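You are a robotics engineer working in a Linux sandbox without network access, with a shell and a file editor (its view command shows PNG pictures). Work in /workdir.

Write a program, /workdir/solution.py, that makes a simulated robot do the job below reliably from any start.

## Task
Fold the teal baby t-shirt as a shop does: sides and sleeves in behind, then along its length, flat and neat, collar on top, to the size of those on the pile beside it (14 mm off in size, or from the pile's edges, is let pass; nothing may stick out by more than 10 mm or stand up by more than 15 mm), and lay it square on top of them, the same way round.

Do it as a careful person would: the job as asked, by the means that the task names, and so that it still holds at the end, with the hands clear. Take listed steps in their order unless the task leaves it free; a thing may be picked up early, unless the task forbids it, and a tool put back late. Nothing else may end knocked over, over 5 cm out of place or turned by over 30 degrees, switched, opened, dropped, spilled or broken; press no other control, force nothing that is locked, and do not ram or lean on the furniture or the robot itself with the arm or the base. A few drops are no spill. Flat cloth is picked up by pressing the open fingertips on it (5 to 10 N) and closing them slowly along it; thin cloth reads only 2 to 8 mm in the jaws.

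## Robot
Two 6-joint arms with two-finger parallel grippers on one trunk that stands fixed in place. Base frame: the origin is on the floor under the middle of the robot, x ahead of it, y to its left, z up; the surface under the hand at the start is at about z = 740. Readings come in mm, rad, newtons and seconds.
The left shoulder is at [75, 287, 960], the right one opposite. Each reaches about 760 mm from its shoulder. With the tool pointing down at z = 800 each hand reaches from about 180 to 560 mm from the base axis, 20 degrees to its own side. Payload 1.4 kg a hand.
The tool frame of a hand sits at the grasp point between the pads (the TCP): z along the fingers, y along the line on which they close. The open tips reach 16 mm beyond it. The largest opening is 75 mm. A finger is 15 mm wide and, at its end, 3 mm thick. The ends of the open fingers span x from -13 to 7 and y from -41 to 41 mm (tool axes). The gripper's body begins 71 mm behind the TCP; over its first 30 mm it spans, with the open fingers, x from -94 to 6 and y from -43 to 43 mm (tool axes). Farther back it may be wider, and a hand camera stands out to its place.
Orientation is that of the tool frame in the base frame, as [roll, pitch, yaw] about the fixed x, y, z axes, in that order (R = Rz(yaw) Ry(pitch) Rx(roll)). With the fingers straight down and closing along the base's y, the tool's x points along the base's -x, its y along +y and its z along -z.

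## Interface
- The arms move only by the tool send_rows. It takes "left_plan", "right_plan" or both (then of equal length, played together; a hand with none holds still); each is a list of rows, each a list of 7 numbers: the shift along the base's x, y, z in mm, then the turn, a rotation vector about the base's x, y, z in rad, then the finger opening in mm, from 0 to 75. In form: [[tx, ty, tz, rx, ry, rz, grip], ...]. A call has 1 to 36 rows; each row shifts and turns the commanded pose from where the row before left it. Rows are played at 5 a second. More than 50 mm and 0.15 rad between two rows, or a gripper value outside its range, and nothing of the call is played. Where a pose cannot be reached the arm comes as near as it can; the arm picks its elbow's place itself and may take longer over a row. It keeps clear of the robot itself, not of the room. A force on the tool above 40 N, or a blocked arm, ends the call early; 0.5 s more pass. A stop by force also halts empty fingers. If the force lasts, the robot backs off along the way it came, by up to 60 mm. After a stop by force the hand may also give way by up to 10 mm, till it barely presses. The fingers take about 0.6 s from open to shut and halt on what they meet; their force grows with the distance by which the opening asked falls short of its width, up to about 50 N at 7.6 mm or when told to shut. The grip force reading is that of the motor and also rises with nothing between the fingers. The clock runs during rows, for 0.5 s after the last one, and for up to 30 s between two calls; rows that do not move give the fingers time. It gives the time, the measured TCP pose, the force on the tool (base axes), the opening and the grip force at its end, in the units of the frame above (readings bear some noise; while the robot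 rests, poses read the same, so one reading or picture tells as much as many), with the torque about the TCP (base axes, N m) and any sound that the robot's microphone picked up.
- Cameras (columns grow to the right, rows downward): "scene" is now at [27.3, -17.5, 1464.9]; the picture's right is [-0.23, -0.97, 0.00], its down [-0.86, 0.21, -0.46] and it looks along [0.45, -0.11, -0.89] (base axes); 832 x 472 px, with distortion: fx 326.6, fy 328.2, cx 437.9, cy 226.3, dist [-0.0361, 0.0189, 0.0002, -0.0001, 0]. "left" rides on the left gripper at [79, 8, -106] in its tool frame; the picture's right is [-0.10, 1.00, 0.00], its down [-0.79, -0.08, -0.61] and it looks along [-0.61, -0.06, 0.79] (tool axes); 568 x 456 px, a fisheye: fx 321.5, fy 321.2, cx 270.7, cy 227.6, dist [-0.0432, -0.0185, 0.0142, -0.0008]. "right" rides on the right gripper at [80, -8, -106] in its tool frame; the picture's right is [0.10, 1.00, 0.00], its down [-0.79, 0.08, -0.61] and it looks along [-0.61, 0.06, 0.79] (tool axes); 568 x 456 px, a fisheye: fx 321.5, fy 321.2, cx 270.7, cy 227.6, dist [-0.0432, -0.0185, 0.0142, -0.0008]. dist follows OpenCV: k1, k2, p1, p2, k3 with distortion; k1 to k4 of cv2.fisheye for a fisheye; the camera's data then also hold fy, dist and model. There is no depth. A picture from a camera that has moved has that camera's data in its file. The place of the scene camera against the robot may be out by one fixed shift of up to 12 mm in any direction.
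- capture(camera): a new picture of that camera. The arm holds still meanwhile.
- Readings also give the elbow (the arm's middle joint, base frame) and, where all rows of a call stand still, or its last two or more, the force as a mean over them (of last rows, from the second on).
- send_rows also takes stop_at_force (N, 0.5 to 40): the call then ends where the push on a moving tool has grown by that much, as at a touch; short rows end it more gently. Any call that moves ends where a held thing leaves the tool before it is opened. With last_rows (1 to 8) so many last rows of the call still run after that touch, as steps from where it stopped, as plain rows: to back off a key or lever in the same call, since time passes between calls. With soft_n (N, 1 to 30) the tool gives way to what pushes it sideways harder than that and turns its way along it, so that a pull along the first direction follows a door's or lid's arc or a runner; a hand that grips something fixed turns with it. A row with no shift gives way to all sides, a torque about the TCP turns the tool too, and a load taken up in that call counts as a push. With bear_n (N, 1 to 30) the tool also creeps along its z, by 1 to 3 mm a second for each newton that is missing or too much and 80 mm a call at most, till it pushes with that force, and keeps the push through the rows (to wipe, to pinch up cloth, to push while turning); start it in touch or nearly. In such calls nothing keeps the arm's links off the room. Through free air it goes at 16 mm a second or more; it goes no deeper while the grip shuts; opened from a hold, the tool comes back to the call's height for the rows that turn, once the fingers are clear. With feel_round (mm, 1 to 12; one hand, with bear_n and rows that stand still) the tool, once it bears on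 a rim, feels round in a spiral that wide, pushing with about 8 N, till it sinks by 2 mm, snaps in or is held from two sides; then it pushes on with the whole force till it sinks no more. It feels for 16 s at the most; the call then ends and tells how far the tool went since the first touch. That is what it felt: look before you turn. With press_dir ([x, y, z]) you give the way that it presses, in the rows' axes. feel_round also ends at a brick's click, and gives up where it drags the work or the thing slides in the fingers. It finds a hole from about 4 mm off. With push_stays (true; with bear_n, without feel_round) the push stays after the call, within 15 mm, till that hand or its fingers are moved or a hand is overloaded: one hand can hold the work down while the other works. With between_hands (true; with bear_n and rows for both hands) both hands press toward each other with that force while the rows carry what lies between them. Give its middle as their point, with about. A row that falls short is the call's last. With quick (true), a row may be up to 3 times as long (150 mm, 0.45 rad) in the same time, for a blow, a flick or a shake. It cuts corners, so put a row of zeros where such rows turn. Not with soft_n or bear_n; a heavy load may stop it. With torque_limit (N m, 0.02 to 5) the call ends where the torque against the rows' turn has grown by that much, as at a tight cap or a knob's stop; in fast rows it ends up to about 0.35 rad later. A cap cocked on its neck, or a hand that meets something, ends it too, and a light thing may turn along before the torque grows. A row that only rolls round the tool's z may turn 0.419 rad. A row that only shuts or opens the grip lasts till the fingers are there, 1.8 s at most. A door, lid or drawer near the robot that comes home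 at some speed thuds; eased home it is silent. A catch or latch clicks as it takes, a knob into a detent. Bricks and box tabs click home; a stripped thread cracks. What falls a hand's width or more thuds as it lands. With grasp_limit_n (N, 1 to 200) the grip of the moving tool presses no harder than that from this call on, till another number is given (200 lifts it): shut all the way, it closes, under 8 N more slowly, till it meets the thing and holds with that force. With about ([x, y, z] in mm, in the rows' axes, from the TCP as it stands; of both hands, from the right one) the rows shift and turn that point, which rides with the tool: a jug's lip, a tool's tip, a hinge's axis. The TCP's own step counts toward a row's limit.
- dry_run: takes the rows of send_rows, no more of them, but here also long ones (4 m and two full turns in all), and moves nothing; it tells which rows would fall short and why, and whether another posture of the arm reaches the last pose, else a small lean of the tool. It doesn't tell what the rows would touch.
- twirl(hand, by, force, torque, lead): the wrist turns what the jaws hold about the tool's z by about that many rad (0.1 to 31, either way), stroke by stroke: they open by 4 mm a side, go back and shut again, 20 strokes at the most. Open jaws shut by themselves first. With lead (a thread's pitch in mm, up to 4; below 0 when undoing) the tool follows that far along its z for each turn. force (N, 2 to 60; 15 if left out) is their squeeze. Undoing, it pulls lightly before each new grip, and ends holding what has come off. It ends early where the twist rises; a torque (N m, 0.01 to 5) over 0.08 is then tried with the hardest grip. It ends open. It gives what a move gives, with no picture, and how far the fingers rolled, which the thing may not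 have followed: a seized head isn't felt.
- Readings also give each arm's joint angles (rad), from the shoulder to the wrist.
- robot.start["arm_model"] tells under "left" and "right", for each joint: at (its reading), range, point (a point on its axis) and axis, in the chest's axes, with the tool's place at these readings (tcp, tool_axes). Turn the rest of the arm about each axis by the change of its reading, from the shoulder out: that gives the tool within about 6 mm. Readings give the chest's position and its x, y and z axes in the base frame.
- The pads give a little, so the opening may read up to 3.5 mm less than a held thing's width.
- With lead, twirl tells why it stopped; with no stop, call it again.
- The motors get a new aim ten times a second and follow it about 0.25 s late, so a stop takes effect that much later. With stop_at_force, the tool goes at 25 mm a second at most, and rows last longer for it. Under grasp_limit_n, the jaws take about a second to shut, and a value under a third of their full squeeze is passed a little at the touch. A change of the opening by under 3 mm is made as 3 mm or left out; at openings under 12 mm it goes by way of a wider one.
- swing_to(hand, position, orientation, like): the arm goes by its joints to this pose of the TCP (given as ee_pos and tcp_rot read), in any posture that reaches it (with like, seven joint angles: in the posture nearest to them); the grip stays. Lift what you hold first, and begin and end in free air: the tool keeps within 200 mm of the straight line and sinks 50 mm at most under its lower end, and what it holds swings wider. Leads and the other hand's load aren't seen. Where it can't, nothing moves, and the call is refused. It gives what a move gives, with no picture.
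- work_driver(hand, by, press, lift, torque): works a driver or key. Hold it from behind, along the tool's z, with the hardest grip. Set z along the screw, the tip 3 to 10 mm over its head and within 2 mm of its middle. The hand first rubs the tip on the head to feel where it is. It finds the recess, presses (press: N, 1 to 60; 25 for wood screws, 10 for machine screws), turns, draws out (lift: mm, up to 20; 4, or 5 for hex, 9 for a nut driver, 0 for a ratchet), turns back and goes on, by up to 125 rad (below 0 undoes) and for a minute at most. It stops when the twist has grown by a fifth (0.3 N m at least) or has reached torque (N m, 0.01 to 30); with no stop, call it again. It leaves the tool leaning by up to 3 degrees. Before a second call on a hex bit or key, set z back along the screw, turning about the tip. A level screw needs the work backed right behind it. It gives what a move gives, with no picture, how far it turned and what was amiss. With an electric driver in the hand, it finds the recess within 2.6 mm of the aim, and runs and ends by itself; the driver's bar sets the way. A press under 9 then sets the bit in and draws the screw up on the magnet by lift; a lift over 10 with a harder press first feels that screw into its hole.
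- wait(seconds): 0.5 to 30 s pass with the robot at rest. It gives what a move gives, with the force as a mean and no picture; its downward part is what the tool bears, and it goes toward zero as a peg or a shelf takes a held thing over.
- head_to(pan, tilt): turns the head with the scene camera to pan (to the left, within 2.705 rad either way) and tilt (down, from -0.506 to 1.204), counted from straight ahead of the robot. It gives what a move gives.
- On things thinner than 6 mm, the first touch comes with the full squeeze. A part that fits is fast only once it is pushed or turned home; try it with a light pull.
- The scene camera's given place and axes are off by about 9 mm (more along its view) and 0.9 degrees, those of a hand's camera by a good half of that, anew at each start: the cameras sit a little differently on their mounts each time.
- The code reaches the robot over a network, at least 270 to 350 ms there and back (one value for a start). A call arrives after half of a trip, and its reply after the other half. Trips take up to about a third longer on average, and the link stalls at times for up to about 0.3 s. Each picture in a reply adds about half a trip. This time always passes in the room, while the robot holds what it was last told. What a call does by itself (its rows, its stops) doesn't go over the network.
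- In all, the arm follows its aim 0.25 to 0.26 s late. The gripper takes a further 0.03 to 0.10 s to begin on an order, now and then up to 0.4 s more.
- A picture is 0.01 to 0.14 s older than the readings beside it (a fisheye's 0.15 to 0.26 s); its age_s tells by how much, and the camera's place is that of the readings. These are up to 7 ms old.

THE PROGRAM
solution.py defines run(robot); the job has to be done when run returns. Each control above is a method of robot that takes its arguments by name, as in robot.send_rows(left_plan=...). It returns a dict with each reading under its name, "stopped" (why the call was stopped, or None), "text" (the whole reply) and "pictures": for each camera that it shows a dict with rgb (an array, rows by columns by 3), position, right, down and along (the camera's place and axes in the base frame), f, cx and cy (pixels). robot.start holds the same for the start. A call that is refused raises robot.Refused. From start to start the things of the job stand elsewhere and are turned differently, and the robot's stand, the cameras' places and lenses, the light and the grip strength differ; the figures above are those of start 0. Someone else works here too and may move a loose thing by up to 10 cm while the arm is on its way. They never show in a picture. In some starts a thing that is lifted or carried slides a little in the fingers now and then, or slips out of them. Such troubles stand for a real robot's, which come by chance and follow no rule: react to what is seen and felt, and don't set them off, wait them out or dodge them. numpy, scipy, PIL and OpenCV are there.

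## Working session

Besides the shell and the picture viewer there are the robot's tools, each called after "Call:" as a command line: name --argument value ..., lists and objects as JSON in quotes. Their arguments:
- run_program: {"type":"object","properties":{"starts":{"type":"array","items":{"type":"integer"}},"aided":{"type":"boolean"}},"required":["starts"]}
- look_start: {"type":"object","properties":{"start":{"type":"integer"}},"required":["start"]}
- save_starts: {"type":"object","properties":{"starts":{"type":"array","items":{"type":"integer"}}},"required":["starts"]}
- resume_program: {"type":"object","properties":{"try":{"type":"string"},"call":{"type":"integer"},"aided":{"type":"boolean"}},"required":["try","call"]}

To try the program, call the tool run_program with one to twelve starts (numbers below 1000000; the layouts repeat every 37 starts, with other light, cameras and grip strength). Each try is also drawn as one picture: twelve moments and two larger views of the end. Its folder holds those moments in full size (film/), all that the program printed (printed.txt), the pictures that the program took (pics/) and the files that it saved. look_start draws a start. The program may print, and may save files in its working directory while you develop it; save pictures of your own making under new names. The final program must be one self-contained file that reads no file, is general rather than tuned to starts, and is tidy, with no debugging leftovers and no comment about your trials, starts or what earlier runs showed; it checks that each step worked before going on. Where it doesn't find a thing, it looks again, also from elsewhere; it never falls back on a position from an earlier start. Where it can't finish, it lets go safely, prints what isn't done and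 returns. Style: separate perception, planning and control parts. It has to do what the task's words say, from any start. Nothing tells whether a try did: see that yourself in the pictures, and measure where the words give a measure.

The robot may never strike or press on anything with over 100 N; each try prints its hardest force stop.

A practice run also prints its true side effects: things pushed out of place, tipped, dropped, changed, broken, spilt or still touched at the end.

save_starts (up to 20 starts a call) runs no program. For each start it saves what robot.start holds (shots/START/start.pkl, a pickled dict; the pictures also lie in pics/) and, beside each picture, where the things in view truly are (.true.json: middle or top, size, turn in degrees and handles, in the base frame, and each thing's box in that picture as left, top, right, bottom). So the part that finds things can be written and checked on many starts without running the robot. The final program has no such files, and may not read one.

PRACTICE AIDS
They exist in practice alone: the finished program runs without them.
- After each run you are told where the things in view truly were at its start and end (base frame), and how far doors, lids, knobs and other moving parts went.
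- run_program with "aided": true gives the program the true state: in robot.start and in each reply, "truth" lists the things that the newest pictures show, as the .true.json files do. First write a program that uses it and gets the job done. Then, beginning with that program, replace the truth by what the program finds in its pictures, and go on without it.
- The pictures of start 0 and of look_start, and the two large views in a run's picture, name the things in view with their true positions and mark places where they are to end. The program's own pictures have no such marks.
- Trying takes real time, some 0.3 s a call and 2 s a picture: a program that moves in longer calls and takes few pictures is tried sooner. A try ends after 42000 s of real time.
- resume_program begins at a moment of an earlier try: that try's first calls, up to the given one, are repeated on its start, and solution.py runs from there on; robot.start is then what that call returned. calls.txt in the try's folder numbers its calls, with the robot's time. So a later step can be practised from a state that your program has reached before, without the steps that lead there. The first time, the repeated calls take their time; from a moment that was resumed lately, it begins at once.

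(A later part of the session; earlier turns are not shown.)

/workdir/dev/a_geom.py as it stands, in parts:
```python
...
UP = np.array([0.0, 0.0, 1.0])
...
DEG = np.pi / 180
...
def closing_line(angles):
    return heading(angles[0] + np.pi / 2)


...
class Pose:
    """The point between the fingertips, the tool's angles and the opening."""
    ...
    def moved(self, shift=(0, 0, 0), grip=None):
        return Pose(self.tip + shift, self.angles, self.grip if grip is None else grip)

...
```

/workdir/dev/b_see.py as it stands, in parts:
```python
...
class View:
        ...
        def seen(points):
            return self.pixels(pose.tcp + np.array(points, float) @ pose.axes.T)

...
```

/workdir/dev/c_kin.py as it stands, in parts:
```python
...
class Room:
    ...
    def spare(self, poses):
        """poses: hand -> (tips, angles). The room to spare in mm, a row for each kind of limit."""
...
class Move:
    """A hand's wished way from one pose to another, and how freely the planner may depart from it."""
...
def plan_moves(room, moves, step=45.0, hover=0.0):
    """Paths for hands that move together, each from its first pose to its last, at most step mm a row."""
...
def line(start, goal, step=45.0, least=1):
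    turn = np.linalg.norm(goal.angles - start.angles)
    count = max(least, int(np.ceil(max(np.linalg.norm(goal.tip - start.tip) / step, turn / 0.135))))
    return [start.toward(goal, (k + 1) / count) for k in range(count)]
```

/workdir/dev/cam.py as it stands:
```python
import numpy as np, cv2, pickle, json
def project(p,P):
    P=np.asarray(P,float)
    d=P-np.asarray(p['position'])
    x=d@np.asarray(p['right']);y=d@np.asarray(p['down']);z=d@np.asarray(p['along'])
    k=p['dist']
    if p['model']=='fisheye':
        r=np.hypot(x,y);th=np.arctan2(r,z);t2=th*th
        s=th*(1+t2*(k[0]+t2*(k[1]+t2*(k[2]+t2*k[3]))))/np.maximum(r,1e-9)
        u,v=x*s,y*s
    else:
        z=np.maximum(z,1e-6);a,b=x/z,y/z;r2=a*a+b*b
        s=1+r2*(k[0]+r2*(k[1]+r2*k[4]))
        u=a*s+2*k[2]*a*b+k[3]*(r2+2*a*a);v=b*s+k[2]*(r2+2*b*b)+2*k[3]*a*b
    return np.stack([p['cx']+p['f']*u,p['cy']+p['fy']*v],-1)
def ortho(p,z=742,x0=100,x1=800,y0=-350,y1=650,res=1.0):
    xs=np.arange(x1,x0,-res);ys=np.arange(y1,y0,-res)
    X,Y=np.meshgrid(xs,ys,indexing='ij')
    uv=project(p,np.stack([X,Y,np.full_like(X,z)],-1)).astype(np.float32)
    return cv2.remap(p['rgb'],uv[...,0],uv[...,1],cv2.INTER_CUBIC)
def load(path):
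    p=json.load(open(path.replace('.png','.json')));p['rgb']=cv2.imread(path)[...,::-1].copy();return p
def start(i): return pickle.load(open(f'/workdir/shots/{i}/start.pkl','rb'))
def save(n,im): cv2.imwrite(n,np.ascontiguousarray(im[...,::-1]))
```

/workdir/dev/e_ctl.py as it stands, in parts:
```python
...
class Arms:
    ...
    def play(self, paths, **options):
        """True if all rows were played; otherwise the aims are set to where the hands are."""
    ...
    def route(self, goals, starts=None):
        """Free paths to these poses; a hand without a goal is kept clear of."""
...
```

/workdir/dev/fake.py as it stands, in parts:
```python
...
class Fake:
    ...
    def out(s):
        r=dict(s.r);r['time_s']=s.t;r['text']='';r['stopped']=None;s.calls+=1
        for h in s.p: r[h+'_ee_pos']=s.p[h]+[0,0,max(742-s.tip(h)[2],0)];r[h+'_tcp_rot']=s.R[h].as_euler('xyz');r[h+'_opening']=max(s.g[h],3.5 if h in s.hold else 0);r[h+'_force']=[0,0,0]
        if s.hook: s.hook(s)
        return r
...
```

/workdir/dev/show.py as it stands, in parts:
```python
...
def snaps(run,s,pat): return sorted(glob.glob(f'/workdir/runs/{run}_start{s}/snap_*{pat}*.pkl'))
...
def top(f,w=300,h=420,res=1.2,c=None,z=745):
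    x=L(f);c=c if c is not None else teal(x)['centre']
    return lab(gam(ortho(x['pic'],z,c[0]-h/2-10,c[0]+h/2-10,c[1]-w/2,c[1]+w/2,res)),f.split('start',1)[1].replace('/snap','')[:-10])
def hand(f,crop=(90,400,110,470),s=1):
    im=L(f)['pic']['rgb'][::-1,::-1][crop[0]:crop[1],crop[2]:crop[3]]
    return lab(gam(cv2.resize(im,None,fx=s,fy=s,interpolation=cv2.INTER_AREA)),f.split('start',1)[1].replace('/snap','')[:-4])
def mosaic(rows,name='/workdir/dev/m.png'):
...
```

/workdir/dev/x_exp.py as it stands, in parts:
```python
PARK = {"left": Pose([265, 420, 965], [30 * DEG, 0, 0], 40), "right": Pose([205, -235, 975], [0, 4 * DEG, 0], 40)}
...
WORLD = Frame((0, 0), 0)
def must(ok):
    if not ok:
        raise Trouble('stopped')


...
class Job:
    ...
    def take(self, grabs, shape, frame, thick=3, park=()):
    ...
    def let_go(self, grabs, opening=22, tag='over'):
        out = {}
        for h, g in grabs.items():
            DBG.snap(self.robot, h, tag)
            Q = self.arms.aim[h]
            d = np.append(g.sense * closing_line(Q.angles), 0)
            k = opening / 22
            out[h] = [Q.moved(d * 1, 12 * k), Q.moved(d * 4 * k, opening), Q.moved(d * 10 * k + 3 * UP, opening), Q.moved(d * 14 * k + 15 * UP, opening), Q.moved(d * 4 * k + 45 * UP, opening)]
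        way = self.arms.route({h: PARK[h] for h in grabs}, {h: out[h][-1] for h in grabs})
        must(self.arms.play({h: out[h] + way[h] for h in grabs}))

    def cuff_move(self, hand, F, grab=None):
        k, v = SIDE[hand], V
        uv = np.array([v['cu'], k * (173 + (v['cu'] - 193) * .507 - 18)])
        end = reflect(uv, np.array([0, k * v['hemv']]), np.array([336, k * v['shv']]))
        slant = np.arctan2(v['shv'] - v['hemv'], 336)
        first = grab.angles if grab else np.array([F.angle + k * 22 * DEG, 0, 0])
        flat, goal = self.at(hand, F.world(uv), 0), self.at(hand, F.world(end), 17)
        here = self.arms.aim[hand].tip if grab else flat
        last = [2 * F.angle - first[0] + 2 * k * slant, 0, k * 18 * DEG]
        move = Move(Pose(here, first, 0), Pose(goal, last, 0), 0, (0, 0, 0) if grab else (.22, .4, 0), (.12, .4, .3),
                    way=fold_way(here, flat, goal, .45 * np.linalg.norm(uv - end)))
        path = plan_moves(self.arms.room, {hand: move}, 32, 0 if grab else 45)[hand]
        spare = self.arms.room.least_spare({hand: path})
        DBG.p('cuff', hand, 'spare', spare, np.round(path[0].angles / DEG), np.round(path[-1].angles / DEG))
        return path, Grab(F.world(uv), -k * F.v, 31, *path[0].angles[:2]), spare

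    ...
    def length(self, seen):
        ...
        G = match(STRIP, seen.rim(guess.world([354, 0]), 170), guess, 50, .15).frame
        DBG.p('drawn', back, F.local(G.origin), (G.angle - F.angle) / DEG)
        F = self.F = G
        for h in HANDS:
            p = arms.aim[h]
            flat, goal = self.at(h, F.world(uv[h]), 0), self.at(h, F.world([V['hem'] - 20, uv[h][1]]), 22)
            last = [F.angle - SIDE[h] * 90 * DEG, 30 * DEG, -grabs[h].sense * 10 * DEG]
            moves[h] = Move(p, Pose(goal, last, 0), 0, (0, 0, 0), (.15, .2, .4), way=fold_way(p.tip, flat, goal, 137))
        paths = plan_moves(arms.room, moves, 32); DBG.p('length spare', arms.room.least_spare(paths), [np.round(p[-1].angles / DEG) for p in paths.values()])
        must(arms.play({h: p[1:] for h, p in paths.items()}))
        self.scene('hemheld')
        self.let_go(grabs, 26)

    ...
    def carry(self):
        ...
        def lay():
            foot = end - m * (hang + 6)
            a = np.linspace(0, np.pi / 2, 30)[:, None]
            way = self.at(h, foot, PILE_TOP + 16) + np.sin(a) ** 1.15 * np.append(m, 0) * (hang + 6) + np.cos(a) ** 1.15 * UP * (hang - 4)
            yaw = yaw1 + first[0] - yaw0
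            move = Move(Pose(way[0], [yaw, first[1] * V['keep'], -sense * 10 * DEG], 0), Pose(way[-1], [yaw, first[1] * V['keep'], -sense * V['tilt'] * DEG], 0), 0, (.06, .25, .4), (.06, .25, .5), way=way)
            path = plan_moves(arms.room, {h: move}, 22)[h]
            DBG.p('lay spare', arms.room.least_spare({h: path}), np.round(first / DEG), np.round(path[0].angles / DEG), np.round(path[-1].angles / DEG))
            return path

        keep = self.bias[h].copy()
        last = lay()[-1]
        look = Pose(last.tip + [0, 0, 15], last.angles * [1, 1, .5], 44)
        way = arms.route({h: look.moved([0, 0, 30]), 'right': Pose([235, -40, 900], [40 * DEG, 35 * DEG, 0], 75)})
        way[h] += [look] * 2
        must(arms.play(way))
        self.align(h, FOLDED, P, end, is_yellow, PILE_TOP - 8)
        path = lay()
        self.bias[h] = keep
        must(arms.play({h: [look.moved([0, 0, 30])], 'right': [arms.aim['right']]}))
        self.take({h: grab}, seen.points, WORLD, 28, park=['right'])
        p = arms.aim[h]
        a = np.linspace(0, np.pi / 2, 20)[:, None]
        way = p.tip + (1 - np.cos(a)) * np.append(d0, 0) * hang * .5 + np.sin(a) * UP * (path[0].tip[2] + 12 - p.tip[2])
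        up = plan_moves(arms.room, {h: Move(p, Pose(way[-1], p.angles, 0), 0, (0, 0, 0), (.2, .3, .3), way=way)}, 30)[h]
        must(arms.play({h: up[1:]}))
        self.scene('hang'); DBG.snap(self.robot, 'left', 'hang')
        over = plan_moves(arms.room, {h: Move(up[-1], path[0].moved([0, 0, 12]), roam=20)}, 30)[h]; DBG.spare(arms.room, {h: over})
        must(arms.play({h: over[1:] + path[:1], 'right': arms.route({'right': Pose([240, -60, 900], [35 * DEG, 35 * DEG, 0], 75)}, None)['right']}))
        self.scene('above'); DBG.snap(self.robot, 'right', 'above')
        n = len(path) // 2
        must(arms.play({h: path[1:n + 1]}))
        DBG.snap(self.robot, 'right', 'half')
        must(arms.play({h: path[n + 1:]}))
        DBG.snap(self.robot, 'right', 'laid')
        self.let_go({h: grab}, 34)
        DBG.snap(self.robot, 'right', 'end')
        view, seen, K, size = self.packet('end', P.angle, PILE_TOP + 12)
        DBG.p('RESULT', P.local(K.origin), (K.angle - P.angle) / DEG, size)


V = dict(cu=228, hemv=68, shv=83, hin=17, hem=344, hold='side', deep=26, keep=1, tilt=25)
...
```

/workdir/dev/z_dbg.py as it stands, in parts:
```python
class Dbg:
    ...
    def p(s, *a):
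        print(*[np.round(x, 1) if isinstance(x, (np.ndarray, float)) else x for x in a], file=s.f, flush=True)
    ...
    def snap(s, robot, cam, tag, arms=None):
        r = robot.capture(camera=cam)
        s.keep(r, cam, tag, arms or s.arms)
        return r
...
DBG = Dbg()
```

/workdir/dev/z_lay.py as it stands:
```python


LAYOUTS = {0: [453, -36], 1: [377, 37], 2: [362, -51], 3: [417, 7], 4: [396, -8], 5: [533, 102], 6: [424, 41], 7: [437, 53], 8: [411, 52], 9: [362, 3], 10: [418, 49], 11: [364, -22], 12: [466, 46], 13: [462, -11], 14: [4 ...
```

```bash
cd /workdir/dev; python3 - <<'E'
s=open('x_exp.py').read()
a=s.index("        out = {}\n");b=s.index("    def cuff_move")
s=s[:a]+'''        out, moves, k = {}, {}, opening / 22
        for h, g in grabs.items():
            DBG.snap(self.robot, h, tag)
            Q = self.arms.aim[h]
            d = np.append(g.sense * closing_line(Q.angles), 0)
            out[h] = [Q.moved(d * 1, 12 * k), Q.moved(d * 4 * k, opening)]
            way = [Q.tip + d * a * k + b * UP for a, b in ((4, 0), (10, 3), (13, 15), (4, 45))]
            moves[h] = Move(out[h][-1], Pose(way[-1], Q.angles, opening), 0, (0, 0, 0), (.1, .3, .5), way=way)
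        away = plan_moves(self.arms.room, moves, 18); DBG.spare(self.arms.room, away)
        way = self.arms.route({h: PARK[h] for h in grabs}, {h: away[h][-1] for h in grabs})
        if not self.arms.play({h: out[h] + away[h][1:] + way[h] for h in grabs}):
            must(self.arms.play(self.arms.route({h: PARK[h] for h in grabs})))

'''+s[b:]
s=s.replace("paths = plan_moves(arms.room, moves, 32); DBG.p('length spare'","paths = plan_moves(arms.room, moves, 32, 20); DBG.p('length spare'")
s=s.replace("path = plan_moves(arms.room, {h: move}, 22)[h]","path = plan_moves(arms.room, {h: move}, 22, 20)[h]")
s=s.replace('''        way = arms.route({h: look.moved([0, 0, 30]), 'right': Pose([235, -40, 900], [40 * DEG, 35 * DEG, 0], 75)})
''','''        high = Pose(look.tip + [-20, 0, 30], look.angles, 44)
        way = arms.route({h: high})
''').replace('''        must(arms.play({h: [look.moved([0, 0, 30])], 'right': [arms.aim['right']]}))
        self.take({h: grab}, seen.points, WORLD, 28, park=['right'])''','''        must(arms.play({h: [high]}))
        self.take({h: grab}, seen.points, WORLD, 28)''')
s=s.replace('''        must(arms.play({h: over[1:] + path[:1], 'right': arms.route({'right': Pose([240, -60, 900], [35 * DEG, 35 * DEG, 0], 75)}, None)['right']}))
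''','''        watch = Pose([max(P.origin[0] - 120, 290), P.origin[1] - 380, 880], [42 * DEG, 35 * DEG, 0], 75)
        must(arms.play({h: over[1:] + path[:1], 'right': [arms.aim['right']] * max(len(over) - 9, 0) + line(arms.aim['right'], watch)}))
''')
s=s.replace("last.angles * [1, 1, .5], 44)","last.angles * [1, 1, .5 if V['hold'] == 'side' else 1], 44)")
s=s.replace('''        DBG.snap(self.robot, 'right', 'end')
''','''        DBG.snap(self.robot, 'right', 'end')
        must(arms.play(arms.route(PARK)))
''')
open('x_exp.py','w').write(s)
E
./mk.sh a_geom.py b_see.py c_kin.py e_ctl.py z_dbg.py z_lay.py x_exp.py; (python3 fake.py 0 14 13 12 2 30 & python3 fake.py 3 7 11 24 17 1; wait) 2>&1 | tail -30; for i in 12 7; do echo == $i; grep -v "^ t\|TRUE\|align" /tmp/fk/$i/log.txt; done
```

```text
built
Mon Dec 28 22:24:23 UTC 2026
0 t 97 cpu 7 worst (8, 'lReach', 30, 6) box [-95. -81.] [94. 91.]
3 t 102 cpu 7 worst (-4, 'lReach', 67, 26) box [-98. -83.] [91. 91.]
14 t 97 cpu 6 worst (8, 'lReach', 34, 5) box [-93. -80.] [96. 93.]
7 t 102 cpu 7 worst (-1, 'lReach', 66, 26) box [-97. -84.] [91. 88.]
13 t 97 cpu 6 worst (3, 'rFurn', 13, 8) box [-90. -82.] [99. 90.]
11 t 103 cpu 7 worst (-8, 'lReach', 68, 25) box [-99. -81.] [90. 93.]
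12 t 95 cpu 7 worst (1, 'rFurn', 12, 10) box [-91. -81.] [98. 90.]
24 t 105 cpu 6 worst (3, 'rFurn', 16, 1) box [-99. -86.] [91. 85.]
2 t 98 cpu 7 worst (3, 'HH', 27, 2) box [-89. -83.] [98. 91.]
17 t 107 cpu 8 worst (-4, 'lReach', 69, 31) box [-100.  -81.] [93. 92.]
30 t 99 cpu 7 worst (0, 'rFurn', 17, 1) box [-93. -84.] [96. 92.]
1 t 102 cpu 8 worst (-4, 'lReach', 68, 22) box [-98. -86.] [91. 93.]
== 12
{'cu': 228, 'hemv': 72, 'shv': 82, 'hin': 17, 'hem': 344, 'hold': 'side', 'deep': 26, 'keep': 1, 'tilt': 25}
lift 4.2 F [285.9  32.5] 4.3 edges [ 679 -199] pile [350.3 368.1] 21.8
cuff left spare 8.1 [25. -8.  0.] [-15.  19.  13.]
cuff right spare 6.6 [-18.  25.   0.] [ 24.  30. -10.]
cuff right spare 6.6 [-18.  25.   0.] [ 24.  30. -10.]
   route spare 2 rFurn 11/12
cuff right spare 5.3 [-18.  25.   0.] [24. 28. -9.]
drift [0.2 0.8] [350.2  -2. ] widths [[133.9 134.3 134.6 206.4 136.2]
 [ 77.6  80.1  81.1  82.7  84. ]]
cuff left spare 8.6 [25. -8.  0.] [-15.  18.  13.]
drift [ 0.3 -1.2] [350.3   0.9] widths [[77.7 79.8 82.  83.9 85.6]
 [76.6 79.6 81.  83.  84.9]]
hem spare 24.3 [array([-86.,  30.,   0.]), array([94., 30.,  0.])]
drawn 60.9 [-118.5   -0.3] -0.0
length spare 10.5 [array([-86.,  30., -10.]), array([94., 31.,  9.])]
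packet [423.3  41.9] 4.3 [186.6 169.5]
lay spare 58.9 [4. 0. 0.] [22.  0. 10.] [22.  0. 25.]
lay spare 59.0 [4. 0. 0.] [22.  0. 10.] [22.  0. 25.]
packet [352.1 374.4] 22.3 [190.3 173.1]
RESULT [4.  5.2] 0.5 [190.3 173.1]
== 7
{'cu': 215, 'hemv': 68, 'shv': 83, 'hin': 17, 'hem': 344, 'hold': 'end', 'deep': 20, 'keep': 0, 'tilt': 25}
lift 3.9 F [256.6  42.4] 3.4 edges [ 679 -199] pile [385.5 424.9] -1.9
cuff left spare 13.5 [ 23. -14.   0.] [-15.  16.  28.]
cuff right spare 7.6 [-19.  13.   0.] [ 21.  25. -10.]
cuff right spare 7.6 [-19.  13.   0.] [ 21.  25. -10.]
cuff right spare 6.4 [-19.  13.   0.] [ 21.  23. -10.]
drift [-0.2  1.8] [349.8  -2.6] widths [[133.  134.1 134.2 206.6 134.9]
 [ 75.1  77.7  80.4  82.6  84.8]]
cuff left spare 7.6 [ 23. -14.   0.] [-14.   9.  13.]
drift [ 0.5 -1. ] [350.5   1.1] widths [[73.7 77.1 80.1 83.3 86.5]
 [74.2 77.3 80.5 83.2 85.8]]
hem spare 18.0 [array([-87.,  30.,   0.]), array([93., 30.,  0.])]
drawn 32.2 [-89.3  -1.5] 0.3
length spare 10.4 [array([-87.,  30., -10.]), array([93., 31.,  9.])]
packet [423.1  50.5] 3.3 [186.2 170.6]
lay spare 8.0 [-87.   8.   0.] [88. -0.  9.] [88.  4. 18.]
lay spare 11.4 [-87.   8.   0.] [88.  0.  9.] [88.  1. 18.]
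   route spare -1 lReach 27/28
packet [381.5 428. ] -2.6 [188.4 173.6]
RESULT [-4.1  2.9] -0.7 [188.4 173.6]
```

Call:
run_program --starts '[0,14,13,12,2,30,3,7,11,24,17,1]' --aided true

```text
start 0: the program ran to its end; ended at 108 s after 67 calls; force stops 0; side effects: none; picture: runs/008_start0/film.png
truly, at the start (base frame, mm): teal baby t-shirt middle [453.0, -36.0, 742.0], its own corners (two of the hem, then the upper outer ends) [[268.0, -168.0, 742.0], [273.0, 101.0, 745.0], [544.0, 171.0, 743.0], [537.0, -247.0, 743.0]], the middle of its top edge [613.0, -39.0, 742.0], 100% lying open; larder left door middle [398.0, -525.0, 998.0], turned to 0.0 degrees (shut 0.0, open 98.0); folded yellow baby t-shirt middle [490.0, 307.0, 770.0], turned -97.0 degrees; folded white baby t-shirt middle [487.0, 304.0, 750.0], turned -100.0 degrees
truly, at the end (base frame, mm): teal baby t-shirt middle [484.0, 318.0, 800.0], its own corners (two of the hem, then the upper outer ends) [[582.0, 309.0, 781.0], [561.0, 269.0, 789.0], [510.0, 361.0, 791.0], [496.0, 303.0, 804.0]], the middle of its top edge [568.0, 321.0, 794.0], 24% lying open; folded yellow baby t-shirt middle [490.0, 307.0, 770.0], turned -97.0 degrees; folded white baby t-shirt middle [487.0, 304.0, 750.0], turned -100.0 degrees; larder left door middle [398.0, -525.0, 998.0], turned to 0.0 degrees (shut 0.0, open 98.0)
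truly, parts that move: larder left door turns from 0 (shut) to 98 (open) degrees: 0 at the start, 0 to 0 on the way, 0 at the end

start 14: the program crashed; ended at 53 s after 29 calls; force stops 1, the hardest at 57 N; side effects: baby tee is still touched; picture: runs/008_start14/film.png
truly, at the start (base frame, mm): teal baby t-shirt middle [460.0, -58.0, 742.0], its own corners (two of the hem, then the upper outer ends) [[295.0, -214.0, 742.0], [263.0, 54.0, 745.0], [521.0, 160.0, 743.0], [572.0, -255.0, 743.0]], the middle of its top edge [619.0, -38.0, 742.0], 100% lying open; folded yellow baby t-shirt middle [468.0, 322.0, 770.0], turned -79.0 degrees; folded white baby t-shirt middle [465.0, 330.0, 750.0], turned -81.0 degrees; larder left door middle [398.0, -525.0, 998.0], turned to 0.0 degrees (shut 0.0, open 98.0)
truly, at the end (base frame, mm): teal baby t-shirt middle [458.0, -57.0, 746.0], its own corners (two of the hem, then the upper outer ends) [[292.0, -116.0, 752.0], [278.0, -46.0, 746.0], [545.0, -72.0, 766.0], [551.0, -20.0, 748.0]], the middle of its top edge [613.0, -30.0, 742.0], 56% lying open; folded yellow baby t-shirt middle [468.0, 322.0, 770.0], turned -79.0 degrees; folded white baby t-shirt middle [465.0, 330.0, 750.0], turned -81.0 degrees
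truly, parts that move: larder left door turns from 0 (shut) to 98 (open) degrees: 0 at the start, 0 to 0 on the way, 0 at the end
Traceback (most recent call last):
  File "solution.py", line 815, in run
    job.length(job.sides())
    ~~~~~~~~~~^^^^^^^^^^^^^
  File "solution.py", line 711, in length
    self.take(grabs, seen.points, WORLD, 8)
    ~~~~~~~~~^^^^^^^^^^^^^^^^^^^^^^^^^^^^^^
  File "solution.py", line 622, in take
    must(arms.play(paths, bear_n=6, press_dir=[0, 0, -1]))
    ~~~~^^^^^^^^^^^^^^^^^^^^^^^^^^^^^^^^^^^^^^^^^^^^^^^^^^
  File "solution.py", line 525, in must
    raise Trouble('stopped')
<run_path>.Trouble: stopped

start 13: the program crashed; ended at 55 s after 29 calls; force stops 1, the hardest at 42 N; side effects: baby tee is still touched; picture: runs/008_start13/film.png
truly, at the start (base frame, mm): teal baby t-shirt middle [462.0, -11.0, 742.0], its own corners (two of the hem, then the upper outer ends) [[267.0, -126.0, 742.0], [294.0, 142.0, 745.0], [570.0, 189.0, 743.0], [528.0, -227.0, 743.0]], the middle of its top edge [622.0, -27.0, 742.0], 100% lying open; larder left door middle [348.0, -475.0, 998.0], turned to 0.0 degrees (shut 0.0, open 98.0); folded yellow baby t-shirt middle [383.0, 371.0, 770.0], turned -88.0 degrees; folded white baby t-shirt middle [379.0, 374.0, 750.0], turned -91.0 degrees
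truly, at the end (base frame, mm): teal baby t-shirt middle [460.0, -7.0, 747.0], its own corners (two of the hem, then the upper outer ends) [[288.0, -33.0, 752.0], [296.0, 48.0, 749.0], [527.0, -43.0, 756.0], [537.0, 10.0, 752.0]], the middle of its top edge [616.0, -20.0, 742.0], 55% lying open; folded yellow baby t-shirt middle [383.0, 371.0, 770.0], turned -88.0 degrees; folded white baby t-shirt middle [379.0, 374.0, 750.0], turned -91.0 degrees
truly, parts that move: larder left door turns from 0 (shut) to 98 (open) degrees: 0 at the start, 0 to 0 on the way, 0 at the end
Traceback (most recent call last):
  File "solution.py", line 815, in run
    job.length(job.sides())
    ~~~~~~~~~~^^^^^^^^^^^^^
  File "solution.py", line 711, in length
    self.take(grabs, seen.points, WORLD, 8)
    ~~~~~~~~~^^^^^^^^^^^^^^^^^^^^^^^^^^^^^^
  File "solution.py", line 622, in take
    must(arms.play(paths, bear_n=6, press_dir=[0, 0, -1]))
    ~~~~^^^^^^^^^^^^^^^^^^^^^^^^^^^^^^^^^^^^^^^^^^^^^^^^^^
  File "solution.py", line 525, in must
    raise Trouble('stopped')
<run_path>.Trouble: stopped

start 12: the program ran to its end; ended at 105 s after 66 calls; force stops 0; side effects: none; picture: runs/008_start12/film.png
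truly, at the start (base frame, mm): teal baby t-shirt middle [466.0, 46.0, 742.0], its own corners (two of the hem, then the upper outer ends) [[294.0, -102.0, 742.0], [274.0, 167.0, 745.0], [537.0, 261.0, 743.0], [569.0, -156.0, 743.0]], the middle of its top edge [626.0, 58.0, 742.0], 100% lying open; folded yellow baby t-shirt middle [349.0, 367.0, 770.0], turned -68.0 degrees; folded white baby t-shirt middle [345.0, 374.0, 750.0], turned -70.0 degrees; larder left door middle [348.0, -425.0, 998.0], turned to 0.0 degrees (shut 0.0, open 98.0)
truly, at the end (base frame, mm): teal baby t-shirt middle [345.0, 362.0, 796.0], its own corners (two of the hem, then the upper outer ends) [[418.0, 438.0, 784.0], [440.0, 318.0, 788.0], [347.0, 375.0, 787.0], [351.0, 362.0, 803.0]], the middle of its top edge [420.0, 404.0, 792.0], 28% lying open; folded yellow baby t-shirt middle [349.0, 367.0, 770.0], turned -68.0 degrees; larder left door middle [348.0, -425.0, 998.0], turned to 0.0 degrees (shut 0.0, open 98.0); folded white baby t-shirt middle [345.0, 374.0, 750.0], turned -70.0 degrees
truly, parts that move: larder left door turns from 0 (shut) to 98 (open) degrees: 0 at the start, 0 to 0 on the way, 0 at the end

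start 2: the program crashed; ended at 58 s after 32 calls; force stops 1, the hardest at 56 N; side effects: baby tee is still touched; picture: runs/008_start2/film.png
truly, at the start (base frame, mm): teal baby t-shirt middle [362.0, -51.0, 742.0], its own corners (two of the hem, then the upper outer ends) [[184.0, -192.0, 742.0], [175.0, 77.0, 745.0], [442.0, 161.0, 743.0], [456.0, -257.0, 743.0]], the middle of its top edge [522.0, -45.0, 742.0], 100% lying open; folded yellow baby t-shirt middle [388.0, 292.0, 770.0], turned -68.0 degrees; folded white baby t-shirt middle [383.0, 299.0, 750.0], turned -71.0 degrees; larder left door middle [298.0, -525.0, 998.0], turned to 0.0 degrees (shut 0.0, open 98.0)
truly, at the end (base frame, mm): teal baby t-shirt middle [415.0, -45.0, 747.0], its own corners (two of the hem, then the upper outer ends) [[274.0, -180.0, 746.0], [255.0, 56.0, 749.0], [488.0, -55.0, 765.0], [514.0, -12.0, 750.0]], the middle of its top edge [568.0, -40.0, 742.0], 61% lying open; folded white baby t-shirt middle [383.0, 299.0, 750.0], turned -71.0 degrees; folded yellow baby t-shirt middle [388.0, 292.0, 770.0], turned -68.0 degrees
truly, parts that move: larder left door turns from 0 (shut) to 98 (open) degrees: 0 at the start, 0 to 0 on the way, 0 at the end
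Traceback (most recent call last):
  File "solution.py", line 815, in run
    job.length(job.sides())
    ~~~~~~~~~~^^^^^^^^^^^^^
  File "solution.py", line 711, in length
    self.take(grabs, seen.points, WORLD, 8)
    ~~~~~~~~~^^^^^^^^^^^^^^^^^^^^^^^^^^^^^^
  File "solution.py", line 622, in take
    must(arms.play(paths, bear_n=6, press_dir=[0, 0, -1]))
    ~~~~^^^^^^^^^^^^^^^^^^^^^^^^^^^^^^^^^^^^^^^^^^^^^^^^^^
  File "solution.py", line 525, in must
    raise Trouble('stopped')
<run_path>.Trouble: stopped

start 30: the program ran to its end; ended at 110 s after 66 calls; force stops 0; side effects: none; picture: runs/008_start30/film.png
truly, at the start (base frame, mm): teal baby t-shirt middle [522.0, 39.0, 742.0], its own corners (two of the hem, then the upper outer ends) [[330.0, -82.0, 742.0], [350.0, 186.0, 745.0], [624.0, 241.0, 743.0], [594.0, -176.0, 743.0]], the middle of its top edge [682.0, 27.0, 742.0], 100% lying open; folded yellow baby t-shirt middle [549.0, 410.0, 770.0], turned -95.0 degrees; larder left door middle [448.0, -425.0, 998.0], turned to 0.0 degrees (shut 0.0, open 98.0); folded white baby t-shirt middle [546.0, 409.0, 750.0], turned -98.0 degrees
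truly, at the end (base frame, mm): teal baby t-shirt middle [523.0, 431.0, 798.0], its own corners (two of the hem, then the upper outer ends) [[634.0, 468.0, 793.0], [607.0, 372.0, 792.0], [544.0, 421.0, 792.0], [489.0, 462.0, 794.0]], the middle of its top edge [481.0, 394.0, 782.0], 24% lying open; larder left door middle [448.0, -425.0, 998.0], turned to 0.0 degrees (shut 0.0, open 98.0); folded yellow baby t-shirt middle [549.0, 410.0, 770.0], turned -95.0 degrees; folded white baby t-shirt middle [546.0, 409.0, 750.0], turned -98.0 degrees
truly, parts that move: larder left door turns from 0 (shut) to 98 (open) degrees: 0 at the start, 0 to 0 on the way, 0 at the end

start 3: the program ran to its end; ended at 112 s after 66 calls; force stops 0; side effects: none; picture: runs/008_start3/film.png
truly, at the start (base frame, mm): teal baby t-shirt middle [417.0, 7.0, 742.0], its own corners (two of the hem, then the upper outer ends) [[229.0, -121.0, 742.0], [240.0, 148.0, 745.0], [512.0, 212.0, 743.0], [496.0, -206.0, 743.0]], the middle of its top edge [577.0, 0.0, 742.0], 100% lying open; folded yellow baby t-shirt middle [378.0, 339.0, 770.0], turned -94.0 degrees; folded white baby t-shirt middle [374.0, 338.0, 750.0], turned -96.0 degrees; larder left door middle [348.0, -475.0, 998.0], turned to 0.0 degrees (shut 0.0, open 98.0)
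truly, at the end (base frame, mm): teal baby t-shirt middle [347.0, 255.0, 774.0], its own corners (two of the hem, then the upper outer ends) [[379.0, 386.0, 782.0], [356.0, 376.0, 785.0], [317.0, 180.0, 753.0], [380.0, 231.0, 745.0]], the middle of its top edge [392.0, 156.0, 742.0], 30% lying open; folded yellow baby t-shirt middle [378.0, 339.0, 770.0], turned -94.0 degrees; folded white baby t-shirt middle [374.0, 338.0, 750.0], turned -96.0 degrees; larder left door middle [348.0, -475.0, 998.0], turned to 0.0 degrees (shut 0.0, open 98.0)
truly, parts that move: larder left door turns from 0 (shut) to 98 (open) degrees: 0 at the start, 0 to 0 on the way, 0 at the end

start 7: the program crashed; ended at 92 s after 55 calls; force stops 0; side effects: none; picture: runs/008_start7/film.png
truly, at the start (base frame, mm): teal baby t-shirt middle [437.0, 53.0, 742.0], its own corners (two of the hem, then the upper outer ends) [[263.0, -92.0, 742.0], [247.0, 177.0, 744.0], [512.0, 267.0, 743.0], [536.0, -150.0, 743.0]], the middle of its top edge [597.0, 62.0, 742.0], 100% lying open; folded yellow baby t-shirt middle [384.0, 423.0, 770.0], turned -92.0 degrees; folded white baby t-shirt middle [381.0, 423.0, 750.0], turned -95.0 degrees; larder left door middle [348.0, -425.0, 998.0], turned to 0.0 degrees (shut 0.0, open 98.0)
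truly, at the end (base frame, mm): teal baby t-shirt middle [449.0, 43.0, 759.0], its own corners (two of the hem, then the upper outer ends) [[479.0, -53.0, 742.0], [543.0, 94.0, 746.0], [433.0, 54.0, 781.0], [422.0, 26.0, 766.0]], the middle of its top edge [517.0, 29.0, 813.0], 28% lying open; larder left door middle [348.0, -425.0, 998.0], turned to 0.0 degrees (shut 0.0, open 98.0); folded yellow baby t-shirt middle [384.0, 423.0, 770.0], turned -92.0 degrees; folded white baby t-shirt middle [381.0, 423.0, 750.0], turned -95.0 degrees
truly, parts that move: larder left door turns from 0 (shut) to 98 (open) degrees: 0 at the start, 0 to 0 on the way, 0 at the end
Traceback (most recent call last):
  File "solution.py", line 816, in run
    job.carry()
    ~~~~~~~~~^^
  File "solution.py", line 789, in carry
    must(arms.play({h: over[1:] + path[:1], 'right': [arms.aim['right']] * max(len(over) - 9, 0) + line(arms.aim['right'], watch)}))
    ~~~~^^^^^^^^^^^^^^^^^^^^^^^^^^^^^^^^^^^^^^^^^^^^^^^^^^^^^^^^^^^^^^^^^^^^^^^^^^^^^^^^^^^^^^^^^^^^^^^^^^^^^^^^^^^^^^^^^^^^^^^^^^^^
  File "solution.py", line 525, in must
    raise Trouble('stopped')
<run_path>.Trouble: stopped

start 11: the program crashed; ended at 56 s after 32 calls; force stops 1, the hardest at 70 N; side effects: baby tee is still touched; picture: runs/008_start11/film.png
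truly, at the start (base frame, mm): teal baby t-shirt middle [364.0, -22.0, 742.0], its own corners (two of the hem, then the upper outer ends) [[175.0, -148.0, 742.0], [188.0, 121.0, 745.0], [461.0, 182.0, 743.0], [441.0, -235.0, 743.0]], the middle of its top edge [524.0, -30.0, 742.0], 100% lying open; folded yellow baby t-shirt middle [304.0, 364.0, 770.0], turned -104.0 degrees; folded white baby t-shirt middle [301.0, 360.0, 750.0], turned -107.0 degrees; larder left door middle [298.0, -475.0, 998.0], turned to 0.0 degrees (shut 0.0, open 98.0)
truly, at the end (base frame, mm): teal baby t-shirt middle [411.0, -22.0, 747.0], its own corners (two of the hem, then the upper outer ends) [[235.0, -51.0, 756.0], [233.0, 34.0, 755.0], [491.0, -69.0, 759.0], [514.0, -5.0, 748.0]], the middle of its top edge [562.0, -33.0, 742.0], 54% lying open; folded yellow baby t-shirt middle [304.0, 364.0, 770.0], turned -104.0 degrees; folded white baby t-shirt middle [301.0, 360.0, 750.0], turned -107.0 degrees
truly, parts that move: larder left door turns from 0 (shut) to 98 (open) degrees: 0 at the start, 0 to 0 on the way, 0 at the end
Traceback (most recent call last):
  File "solution.py", line 815, in run
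    job.length(job.sides())
    ~~~~~~~~~~^^^^^^^^^^^^^
  File "solution.py", line 711, in length
    self.take(grabs, seen.points, WORLD, 8)
    ~~~~~~~~~^^^^^^^^^^^^^^^^^^^^^^^^^^^^^^
  File "solution.py", line 622, in take
    must(arms.play(paths, bear_n=6, press_dir=[0, 0, -1]))
    ~~~~^^^^^^^^^^^^^^^^^^^^^^^^^^^^^^^^^^^^^^^^^^^^^^^^^^
  File "solution.py", line 525, in must
    raise Trouble('stopped')
<run_path>.Trouble: stopped

start 24: the program ran to its end; ended at 122 s after 66 calls; force stops 0; side effects: none; picture: runs/008_start24/film.png
truly, at the start (base frame, mm): teal baby t-shirt middle [488.0, 102.0, 742.0], its own corners (two of the hem, then the upper outer ends) [[295.0, -18.0, 742.0], [317.0, 250.0, 745.0], [592.0, 303.0, 743.0], [559.0, -114.0, 743.0]], the middle of its top edge [648.0, 89.0, 742.0], 100% lying open; larder left door middle [448.0, -375.0, 998.0], turned to 0.0 degrees (shut 0.0, open 98.0); folded yellow baby t-shirt middle [457.0, 469.0, 770.0], turned -84.0 degrees; folded white baby t-shirt middle [455.0, 475.0, 750.0], turned -86.0 degrees
truly, at the end (base frame, mm): teal baby t-shirt middle [403.0, 407.0, 780.0], its own corners (two of the hem, then the upper outer ends) [[460.0, 294.0, 751.0], [358.0, 279.0, 748.0], [363.0, 369.0, 759.0], [435.0, 405.0, 791.0]], the middle of its top edge [501.0, 467.0, 791.0], 35% lying open; larder left door middle [448.0, -375.0, 998.0], turned to 0.0 degrees (shut 0.0, open 98.0); folded yellow baby t-shirt middle [457.0, 469.0, 770.0], turned -84.0 degrees; folded white baby t-shirt middle [455.0, 475.0, 750.0], turned -86.0 degrees
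truly, parts that move: larder left door turns from 0 (shut) to 98 (open) degrees: 0 at the start, 0 to 0 on the way, 0 at the end

start 17: the program crashed; ended at 51 s after 29 calls; force stops 1, the hardest at 56 N; side effects: baby tee is still touched; picture: runs/008_start17/film.png
truly, at the start (base frame, mm): teal baby t-shirt middle [420.0, -5.0, 742.0], its own corners (two of the hem, then the upper outer ends) [[224.0, -119.0, 742.0], [253.0, 149.0, 745.0], [529.0, 194.0, 743.0], [484.0, -222.0, 743.0]], the middle of its top edge [579.0, -22.0, 742.0], 100% lying open; folded yellow baby t-shirt middle [362.0, 353.0, 770.0], turned -66.0 degrees; folded white baby t-shirt middle [357.0, 360.0, 750.0], turned -68.0 degrees; larder left door middle [348.0, -475.0, 998.0], turned to 0.0 degrees (shut 0.0, open 98.0)
truly, at the end (base frame, mm): teal baby t-shirt middle [421.0, 4.0, 748.0], its own corners (two of the hem, then the upper outer ends) [[248.0, -12.0, 758.0], [282.0, 133.0, 750.0], [479.0, -14.0, 786.0], [519.0, 2.0, 757.0]], the middle of its top edge [575.0, -16.0, 742.0], 54% lying open; folded white baby t-shirt middle [357.0, 360.0, 750.0], turned -68.0 degrees; folded yellow baby t-shirt middle [362.0, 353.0, 770.0], turned -66.0 degrees
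truly, parts that move: larder left door turns from 0 (shut) to 98 (open) degrees: 0 at the start, 0 to 0 on the way, 0 at the end
Traceback (most recent call last):
  File "solution.py", line 815, in run
    job.length(job.sides())
    ~~~~~~~~~~^^^^^^^^^^^^^
  File "solution.py", line 711, in length
    self.take(grabs, seen.points, WORLD, 8)
    ~~~~~~~~~^^^^^^^^^^^^^^^^^^^^^^^^^^^^^^
  File "solution.py", line 622, in take
    must(arms.play(paths, bear_n=6, press_dir=[0, 0, -1]))
    ~~~~^^^^^^^^^^^^^^^^^^^^^^^^^^^^^^^^^^^^^^^^^^^^^^^^^^
  File "solution.py", line 525, in must
    raise Trouble('stopped')
<run_path>.Trouble: stopped

start 1: the program crashed; ended at 53 s after 31 calls; force stops 1, the hardest at 63 N; side effects: baby tee is still touched; picture: runs/008_start1/film.png
truly, at the start (base frame, mm): teal baby t-shirt middle [377.0, 37.0, 742.0], its own corners (two of the hem, then the upper outer ends) [[196.0, -100.0, 742.0], [193.0, 169.0, 745.0], [462.0, 247.0, 743.0], [467.0, -171.0, 743.0]], the middle of its top edge [537.0, 39.0, 742.0], 100% lying open; folded yellow baby t-shirt middle [379.0, 389.0, 770.0], turned -116.0 degrees; folded white baby t-shirt middle [377.0, 391.0, 750.0], turned -118.0 degrees; larder left door middle [348.0, -425.0, 998.0], turned to 0.0 degrees (shut 0.0, open 98.0)
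truly, at the end (base frame, mm): teal baby t-shirt middle [411.0, 47.0, 747.0], its own corners (two of the hem, then the upper outer ends) [[230.0, 22.0, 756.0], [270.0, 160.0, 750.0], [507.0, 7.0, 765.0], [501.0, 85.0, 753.0]], the middle of its top edge [565.0, 40.0, 742.0], 55% lying open; folded yellow baby t-shirt middle [379.0, 389.0, 770.0], turned -116.0 degrees; folded white baby t-shirt middle [377.0, 391.0, 750.0], turned -118.0 degrees
truly, parts that move: larder left door turns from 0 (shut) to 98 (open) degrees: 0 at the start, 0 to 0 on the way, 0 at the end
Traceback (most recent call last):
  File "solution.py", line 815, in run
    job.length(job.sides())
    ~~~~~~~~~~^^^^^^^^^^^^^
  File "solution.py", line 711, in length
    self.take(grabs, seen.points, WORLD, 8)
    ~~~~~~~~~^^^^^^^^^^^^^^^^^^^^^^^^^^^^^^
  File "solution.py", line 622, in take
    must(arms.play(paths, bear_n=6, press_dir=[0, 0, -1]))
    ~~~~^^^^^^^^^^^^^^^^^^^^^^^^^^^^^^^^^^^^^^^^^^^^^^^^^^
  File "solution.py", line 525, in must
    raise Trouble('stopped')
<run_path>.Trouble: stopped
```

```bash
cd /workdir/dev; cat > t.py <<'E'
from show import *
rows=[[],[]]
for i,s in enumerate([0,14,13,12,2,30,3,7,11,24,17,1]):
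    f=snaps('008',s,'folded')
    if f: rows[i//6].append(top(f[-1],w=290,res=1.25))
r=[]
for s in [0,12,30,3,7,24]: r.append(top(snaps('008',s,'packet')[0],w=290,h=290,res=1.25))
rows.append(r);r=[]
for s in [0,12,30,3,24]: r.append(top(snaps('008',s,'end_scene')[0],w=290,h=290,res=1.25,z=790))
rows.append(r)
mosaic(rows)
E
python3 t.py; for s in 14 11; do tail -9 ../runs/008_start$s/log.txt | cut -c1-330; done
```

```text
   TRUE pile [468.0, 322.0, 770.0] -79.0
drift [ 0.2 -3.4] [350.2   3.8] widths [[82.6 82.5 83.  84.  84.7]
 [83.4 81.8 80.7 83.9 89.3]]
hem spare 28.7 [array([-82.,  30.,   0.]), array([98., 30.,  0.])]
 t49.6 w1303 n21 |l tip [263 -18 766] err [-0.6 2.1 -3.6] r[ 0 -0 0] F [1 1 2] op 34.6 |r tip [ 294 -143 766] err [ 0.1 -1.9 -1.2] r[-0 0 -0] F [-1 1 3] op 35.1 
   align left False [ 14.3 -16.4   1.3] turn 0.6 share 88 scale 105
   align right True [23.5 39.3 -0.6] turn -4.7 share 85 scale 69
 t52.6 w1411 n9 bear_n,press_dir |l tip [264 -43 752] err [-0.3 0.9 7.4] r[-1 1 1] F [-0 2 9] op 34.6 |r tip [ 293 -117 751] err [0.9 2.1 8.3] r[ 2 1 -1] F [ 2 -5 9] op 35.0 stopped in row 5 (left hand): the force on the tool passed its limit at 57 N (the readings are from after the stop) (hand on the other arm); the commanded p
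      ['stops so far: 1, the hardest at 57 N', 'stopped in row 5 (left hand): the force on the tool passed its limit at 57 N (the readings are from after the stop) (hand on the other arm); the commanded pose is now the measured one']
   TRUE pile [304.0, 364.0, 770.0] -104.0
drift [-12.5   5.8] [337.  -12.8] widths [[82.9 83.  78.8 81.8 83.4]
 [87.2 82.6 76.8 76.6 87.4]]
hem spare 7.0 [array([-96.,  30.,   0.]), array([89., 29.,  0.])]
 t52.1 w1487 n23 |l tip [228 68 769] err [1.9 3.9 0.8] r[0 0 0] F [ 0 -0 2] op 35.0 |r tip [217 -70 766] err [-1.6 3 -1.5] r[ 0 1 -0] F [-0 0 3] op 35.0 
   align left True [11.3 17.1  0.4] turn -0.9 share 96 scale 105
   align right True [ 9.1 13.8 -0.4] turn -2.5 share 97 scale 96
 t55.6 w1531 n9 bear_n,press_dir |l tip [232 55 746] err [ 5.6 -3  2.5] r[-1 -1 -0] F [ 1 -0 -1] op 35.1 |r tip [213 -73 744] err [3.2 8.9 1.8] r[ 1 -1 -0] F [ 0 -1 2] op 35.0 stopped in row 5 (right hand): the force on the tool passed its limit at 70 N (the readings are from after the stop); the commanded pose is now the measur
      ['stops so far: 1, the hardest at 70 N', 'stopped in row 5 (right hand): the force on the tool passed its limit at 70 N (the readings are from after the stop); the commanded pose is now the measured one']
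```

View /workdir/dev/m.png

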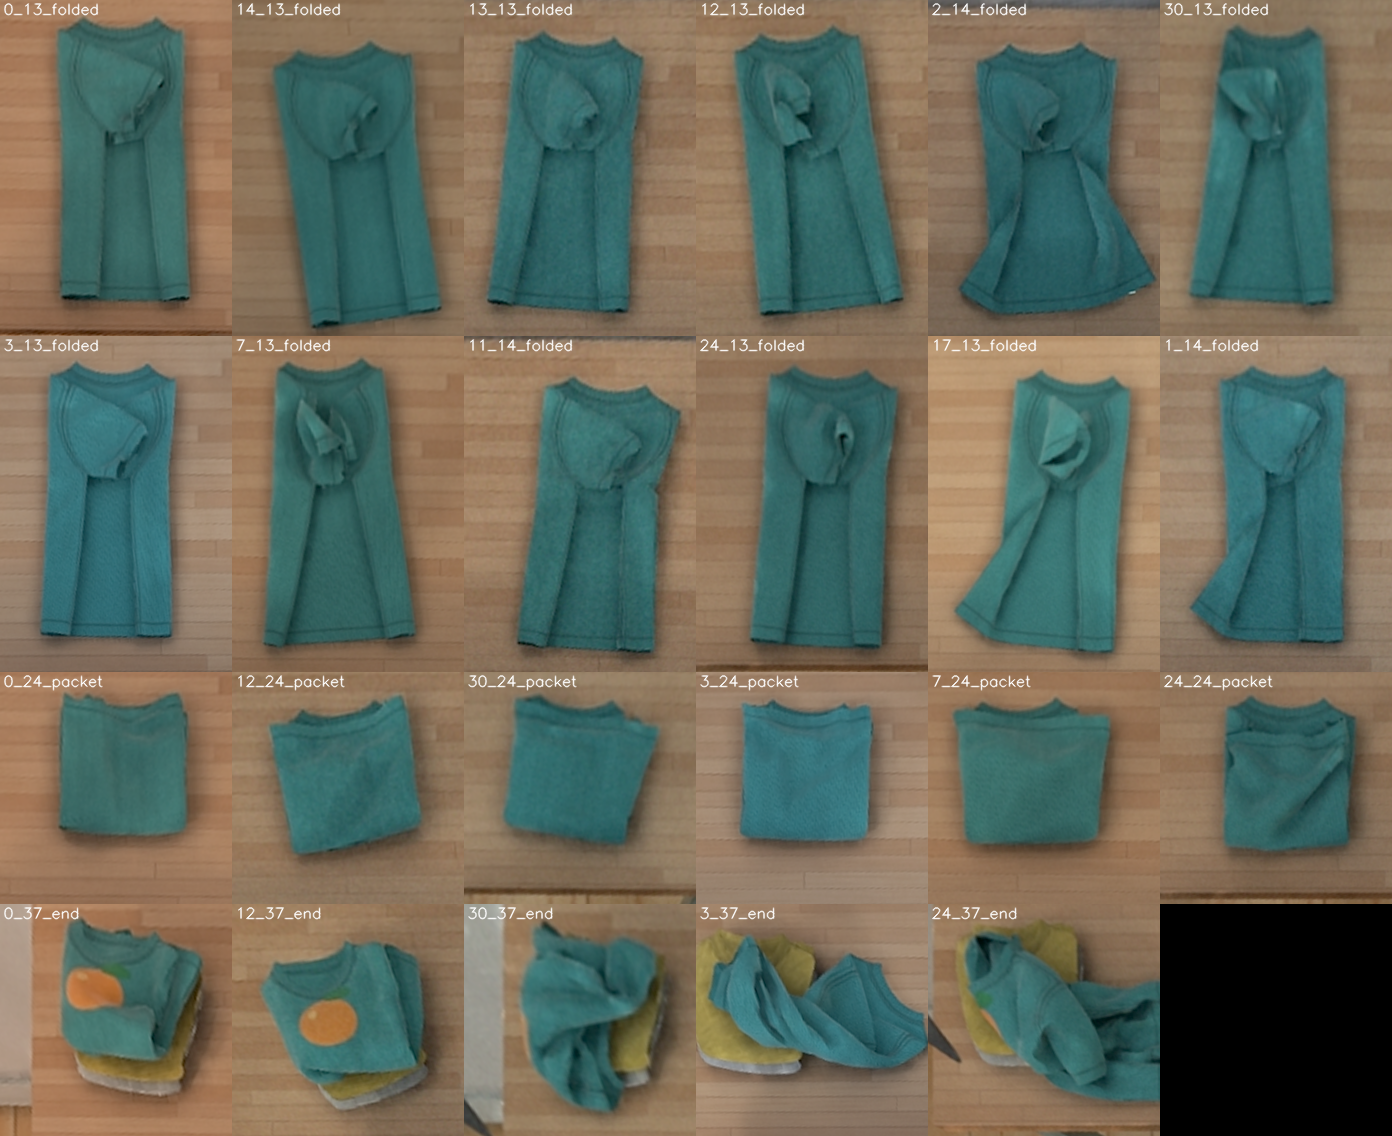

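```bash
cd /workdir/dev; ls ../runs/008_start0 | grep snap | tr '\n' ' '; cat > t.py <<'E'
from show import *
rows=[]
for s in [0,12,30,3,24]:
    f=snaps('008',s,'')
    g=lambda t:[x for x in f if t in x]
    r=[hand(g('press_left')[-1],(130,400,130,440),.75),hand(g('shut_left')[-1],(130,400,130,440),.75),hand(g('hang_left')[-1],(100,456,60,500),.57)]
    r+=[hand(g(t+'_right')[-1],(110,380,100,400),.75) for t in('above','half','laid')]
    rows.append(r)
mosaic(rows)
E
python3 t.py; for s in 13 2 17 1 7; do tail -2 ../runs/008_start$s/log.txt | cut -c1-250; done
```

```text
snap_01_start_scene.pkl snap_02_hover_left.pkl snap_03_press_left.pkl snap_04_shut_left.pkl snap_05_hover_right.pkl snap_06_press_right.pkl snap_07_shut_right.pkl snap_08_held_scene.pkl snap_09_over_right.pkl snap_10_folded_scene.pkl snap_11_held_scene.pkl snap_12_over_left.pkl snap_13_folded_scene.pkl snap_14_hover_left.pkl snap_15_hover_right.pkl snap_16_press_left.pkl snap_17_press_right.pkl snap_18_shut_left.pkl snap_19_shut_right.pkl snap_20_drawn_scene.pkl snap_21_hemheld_scene.pkl snap_22_over_left.pkl snap_23_over_right.pkl snap_24_packet_scene.pkl snap_25_hover_left.pkl snap_26_hover_left.pkl snap_27_press_left.pkl snap_28_shut_left.pkl snap_29_hang_scene.pkl snap_30_hang_left.pkl snap_31_above_scene.pkl snap_32_above_right.pkl snap_33_half_right.pkl snap_34_laid_right.pkl snap_35_over_left.pkl snap_36_end_right.pkl snap_37_end_scene.pkl  t54.5 w1316 n9 bear_n,press_dir |l tip [294 54 747] err [ 10.8 -14.2  3.9] r[-4 -2 -1] F [-2 2 8] op 34.8 |r tip [279 -33 751] err [12.9 15.3 7.6] r[ 4 -3 1] F [2 2 1] op 35.2 stopped in row 6 (left hand): the force on the tool passed its limit at 4
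      ['stops so far: 1, the hardest at 42 N', 'stopped in row 6 (left hand): the force on the tool passed its limit at 42 N (the readings are from after the stop); the commanded pose is now the measured one']
 t58.2 w1385 n9 bear_n,press_dir |l tip [223 -16 752] err [ 7.4 -18.3  9.4] r[-4 -2 -0] F [ 2 -2 0] op 35.1 |r tip [ 219 -113 747] err [-0.5 -0.2 3.8] r[ 0 0 -0] F [-1 -1 6] op 35.4 stopped in row 5 (right hand): the force on the tool passed its limi
      ['stops so far: 1, the hardest at 56 N', 'stopped in row 5 (right hand): the force on the tool passed its limit at 56 N (the readings are from after the stop); the commanded pose is now the measured one']
 t50.7 w1319 n9 bear_n,press_dir |l tip [240 100 744] err [ 1.5 -0.8 -2.4] r[-0 -0 -0] F [-1 2 4] op 35.4 |r tip [237 -10 750] err [ 9.4 15.5 6.8] r[ 3 -2 0] F [-2 -4 6] op 35.1 stopped in row 5 (left hand): the force on the tool passed its limit at 
      ['stops so far: 1, the hardest at 56 N', 'stopped in row 5 (left hand): the force on the tool passed its limit at 56 N (the readings are from after the stop); the commanded pose is now the measured one']
 t52.8 w1376 n9 bear_n,press_dir |l tip [227 106 747] err [ 1.9 -2.9 3.9] r[-1 -0 -0] F [0 0 4] op 35.5 |r tip [223 -17 744] err [1.4 4.4 2.2] r[ 0 -1 -0] F [ 1 2 -3] op 34.7 stopped in row 5 (left hand): the force on the tool passed its limit at 63 
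      ['stops so far: 1, the hardest at 63 N', 'stopped in row 5 (left hand): the force on the tool passed its limit at 63 N (the readings are from after the stop); the commanded pose is now the measured one']
 t92.0 w2142 n28 |l tip [429 46 948] err [ 142.3 -379.6  7.3] r[ -15 -22 -172] F [ 2 -2 1] op 0.0 |r tip [ 203 -236 975] err [ -87.5 -302.8  95.2] r[-11 29 -41] F [ 0 0 -1] op 40.1 stopped in row 1 (left hand): the held thing left the tool; the comma
      ['stopped in row 1 (left hand): the held thing left the tool; the commanded pose is now the measured one']
```

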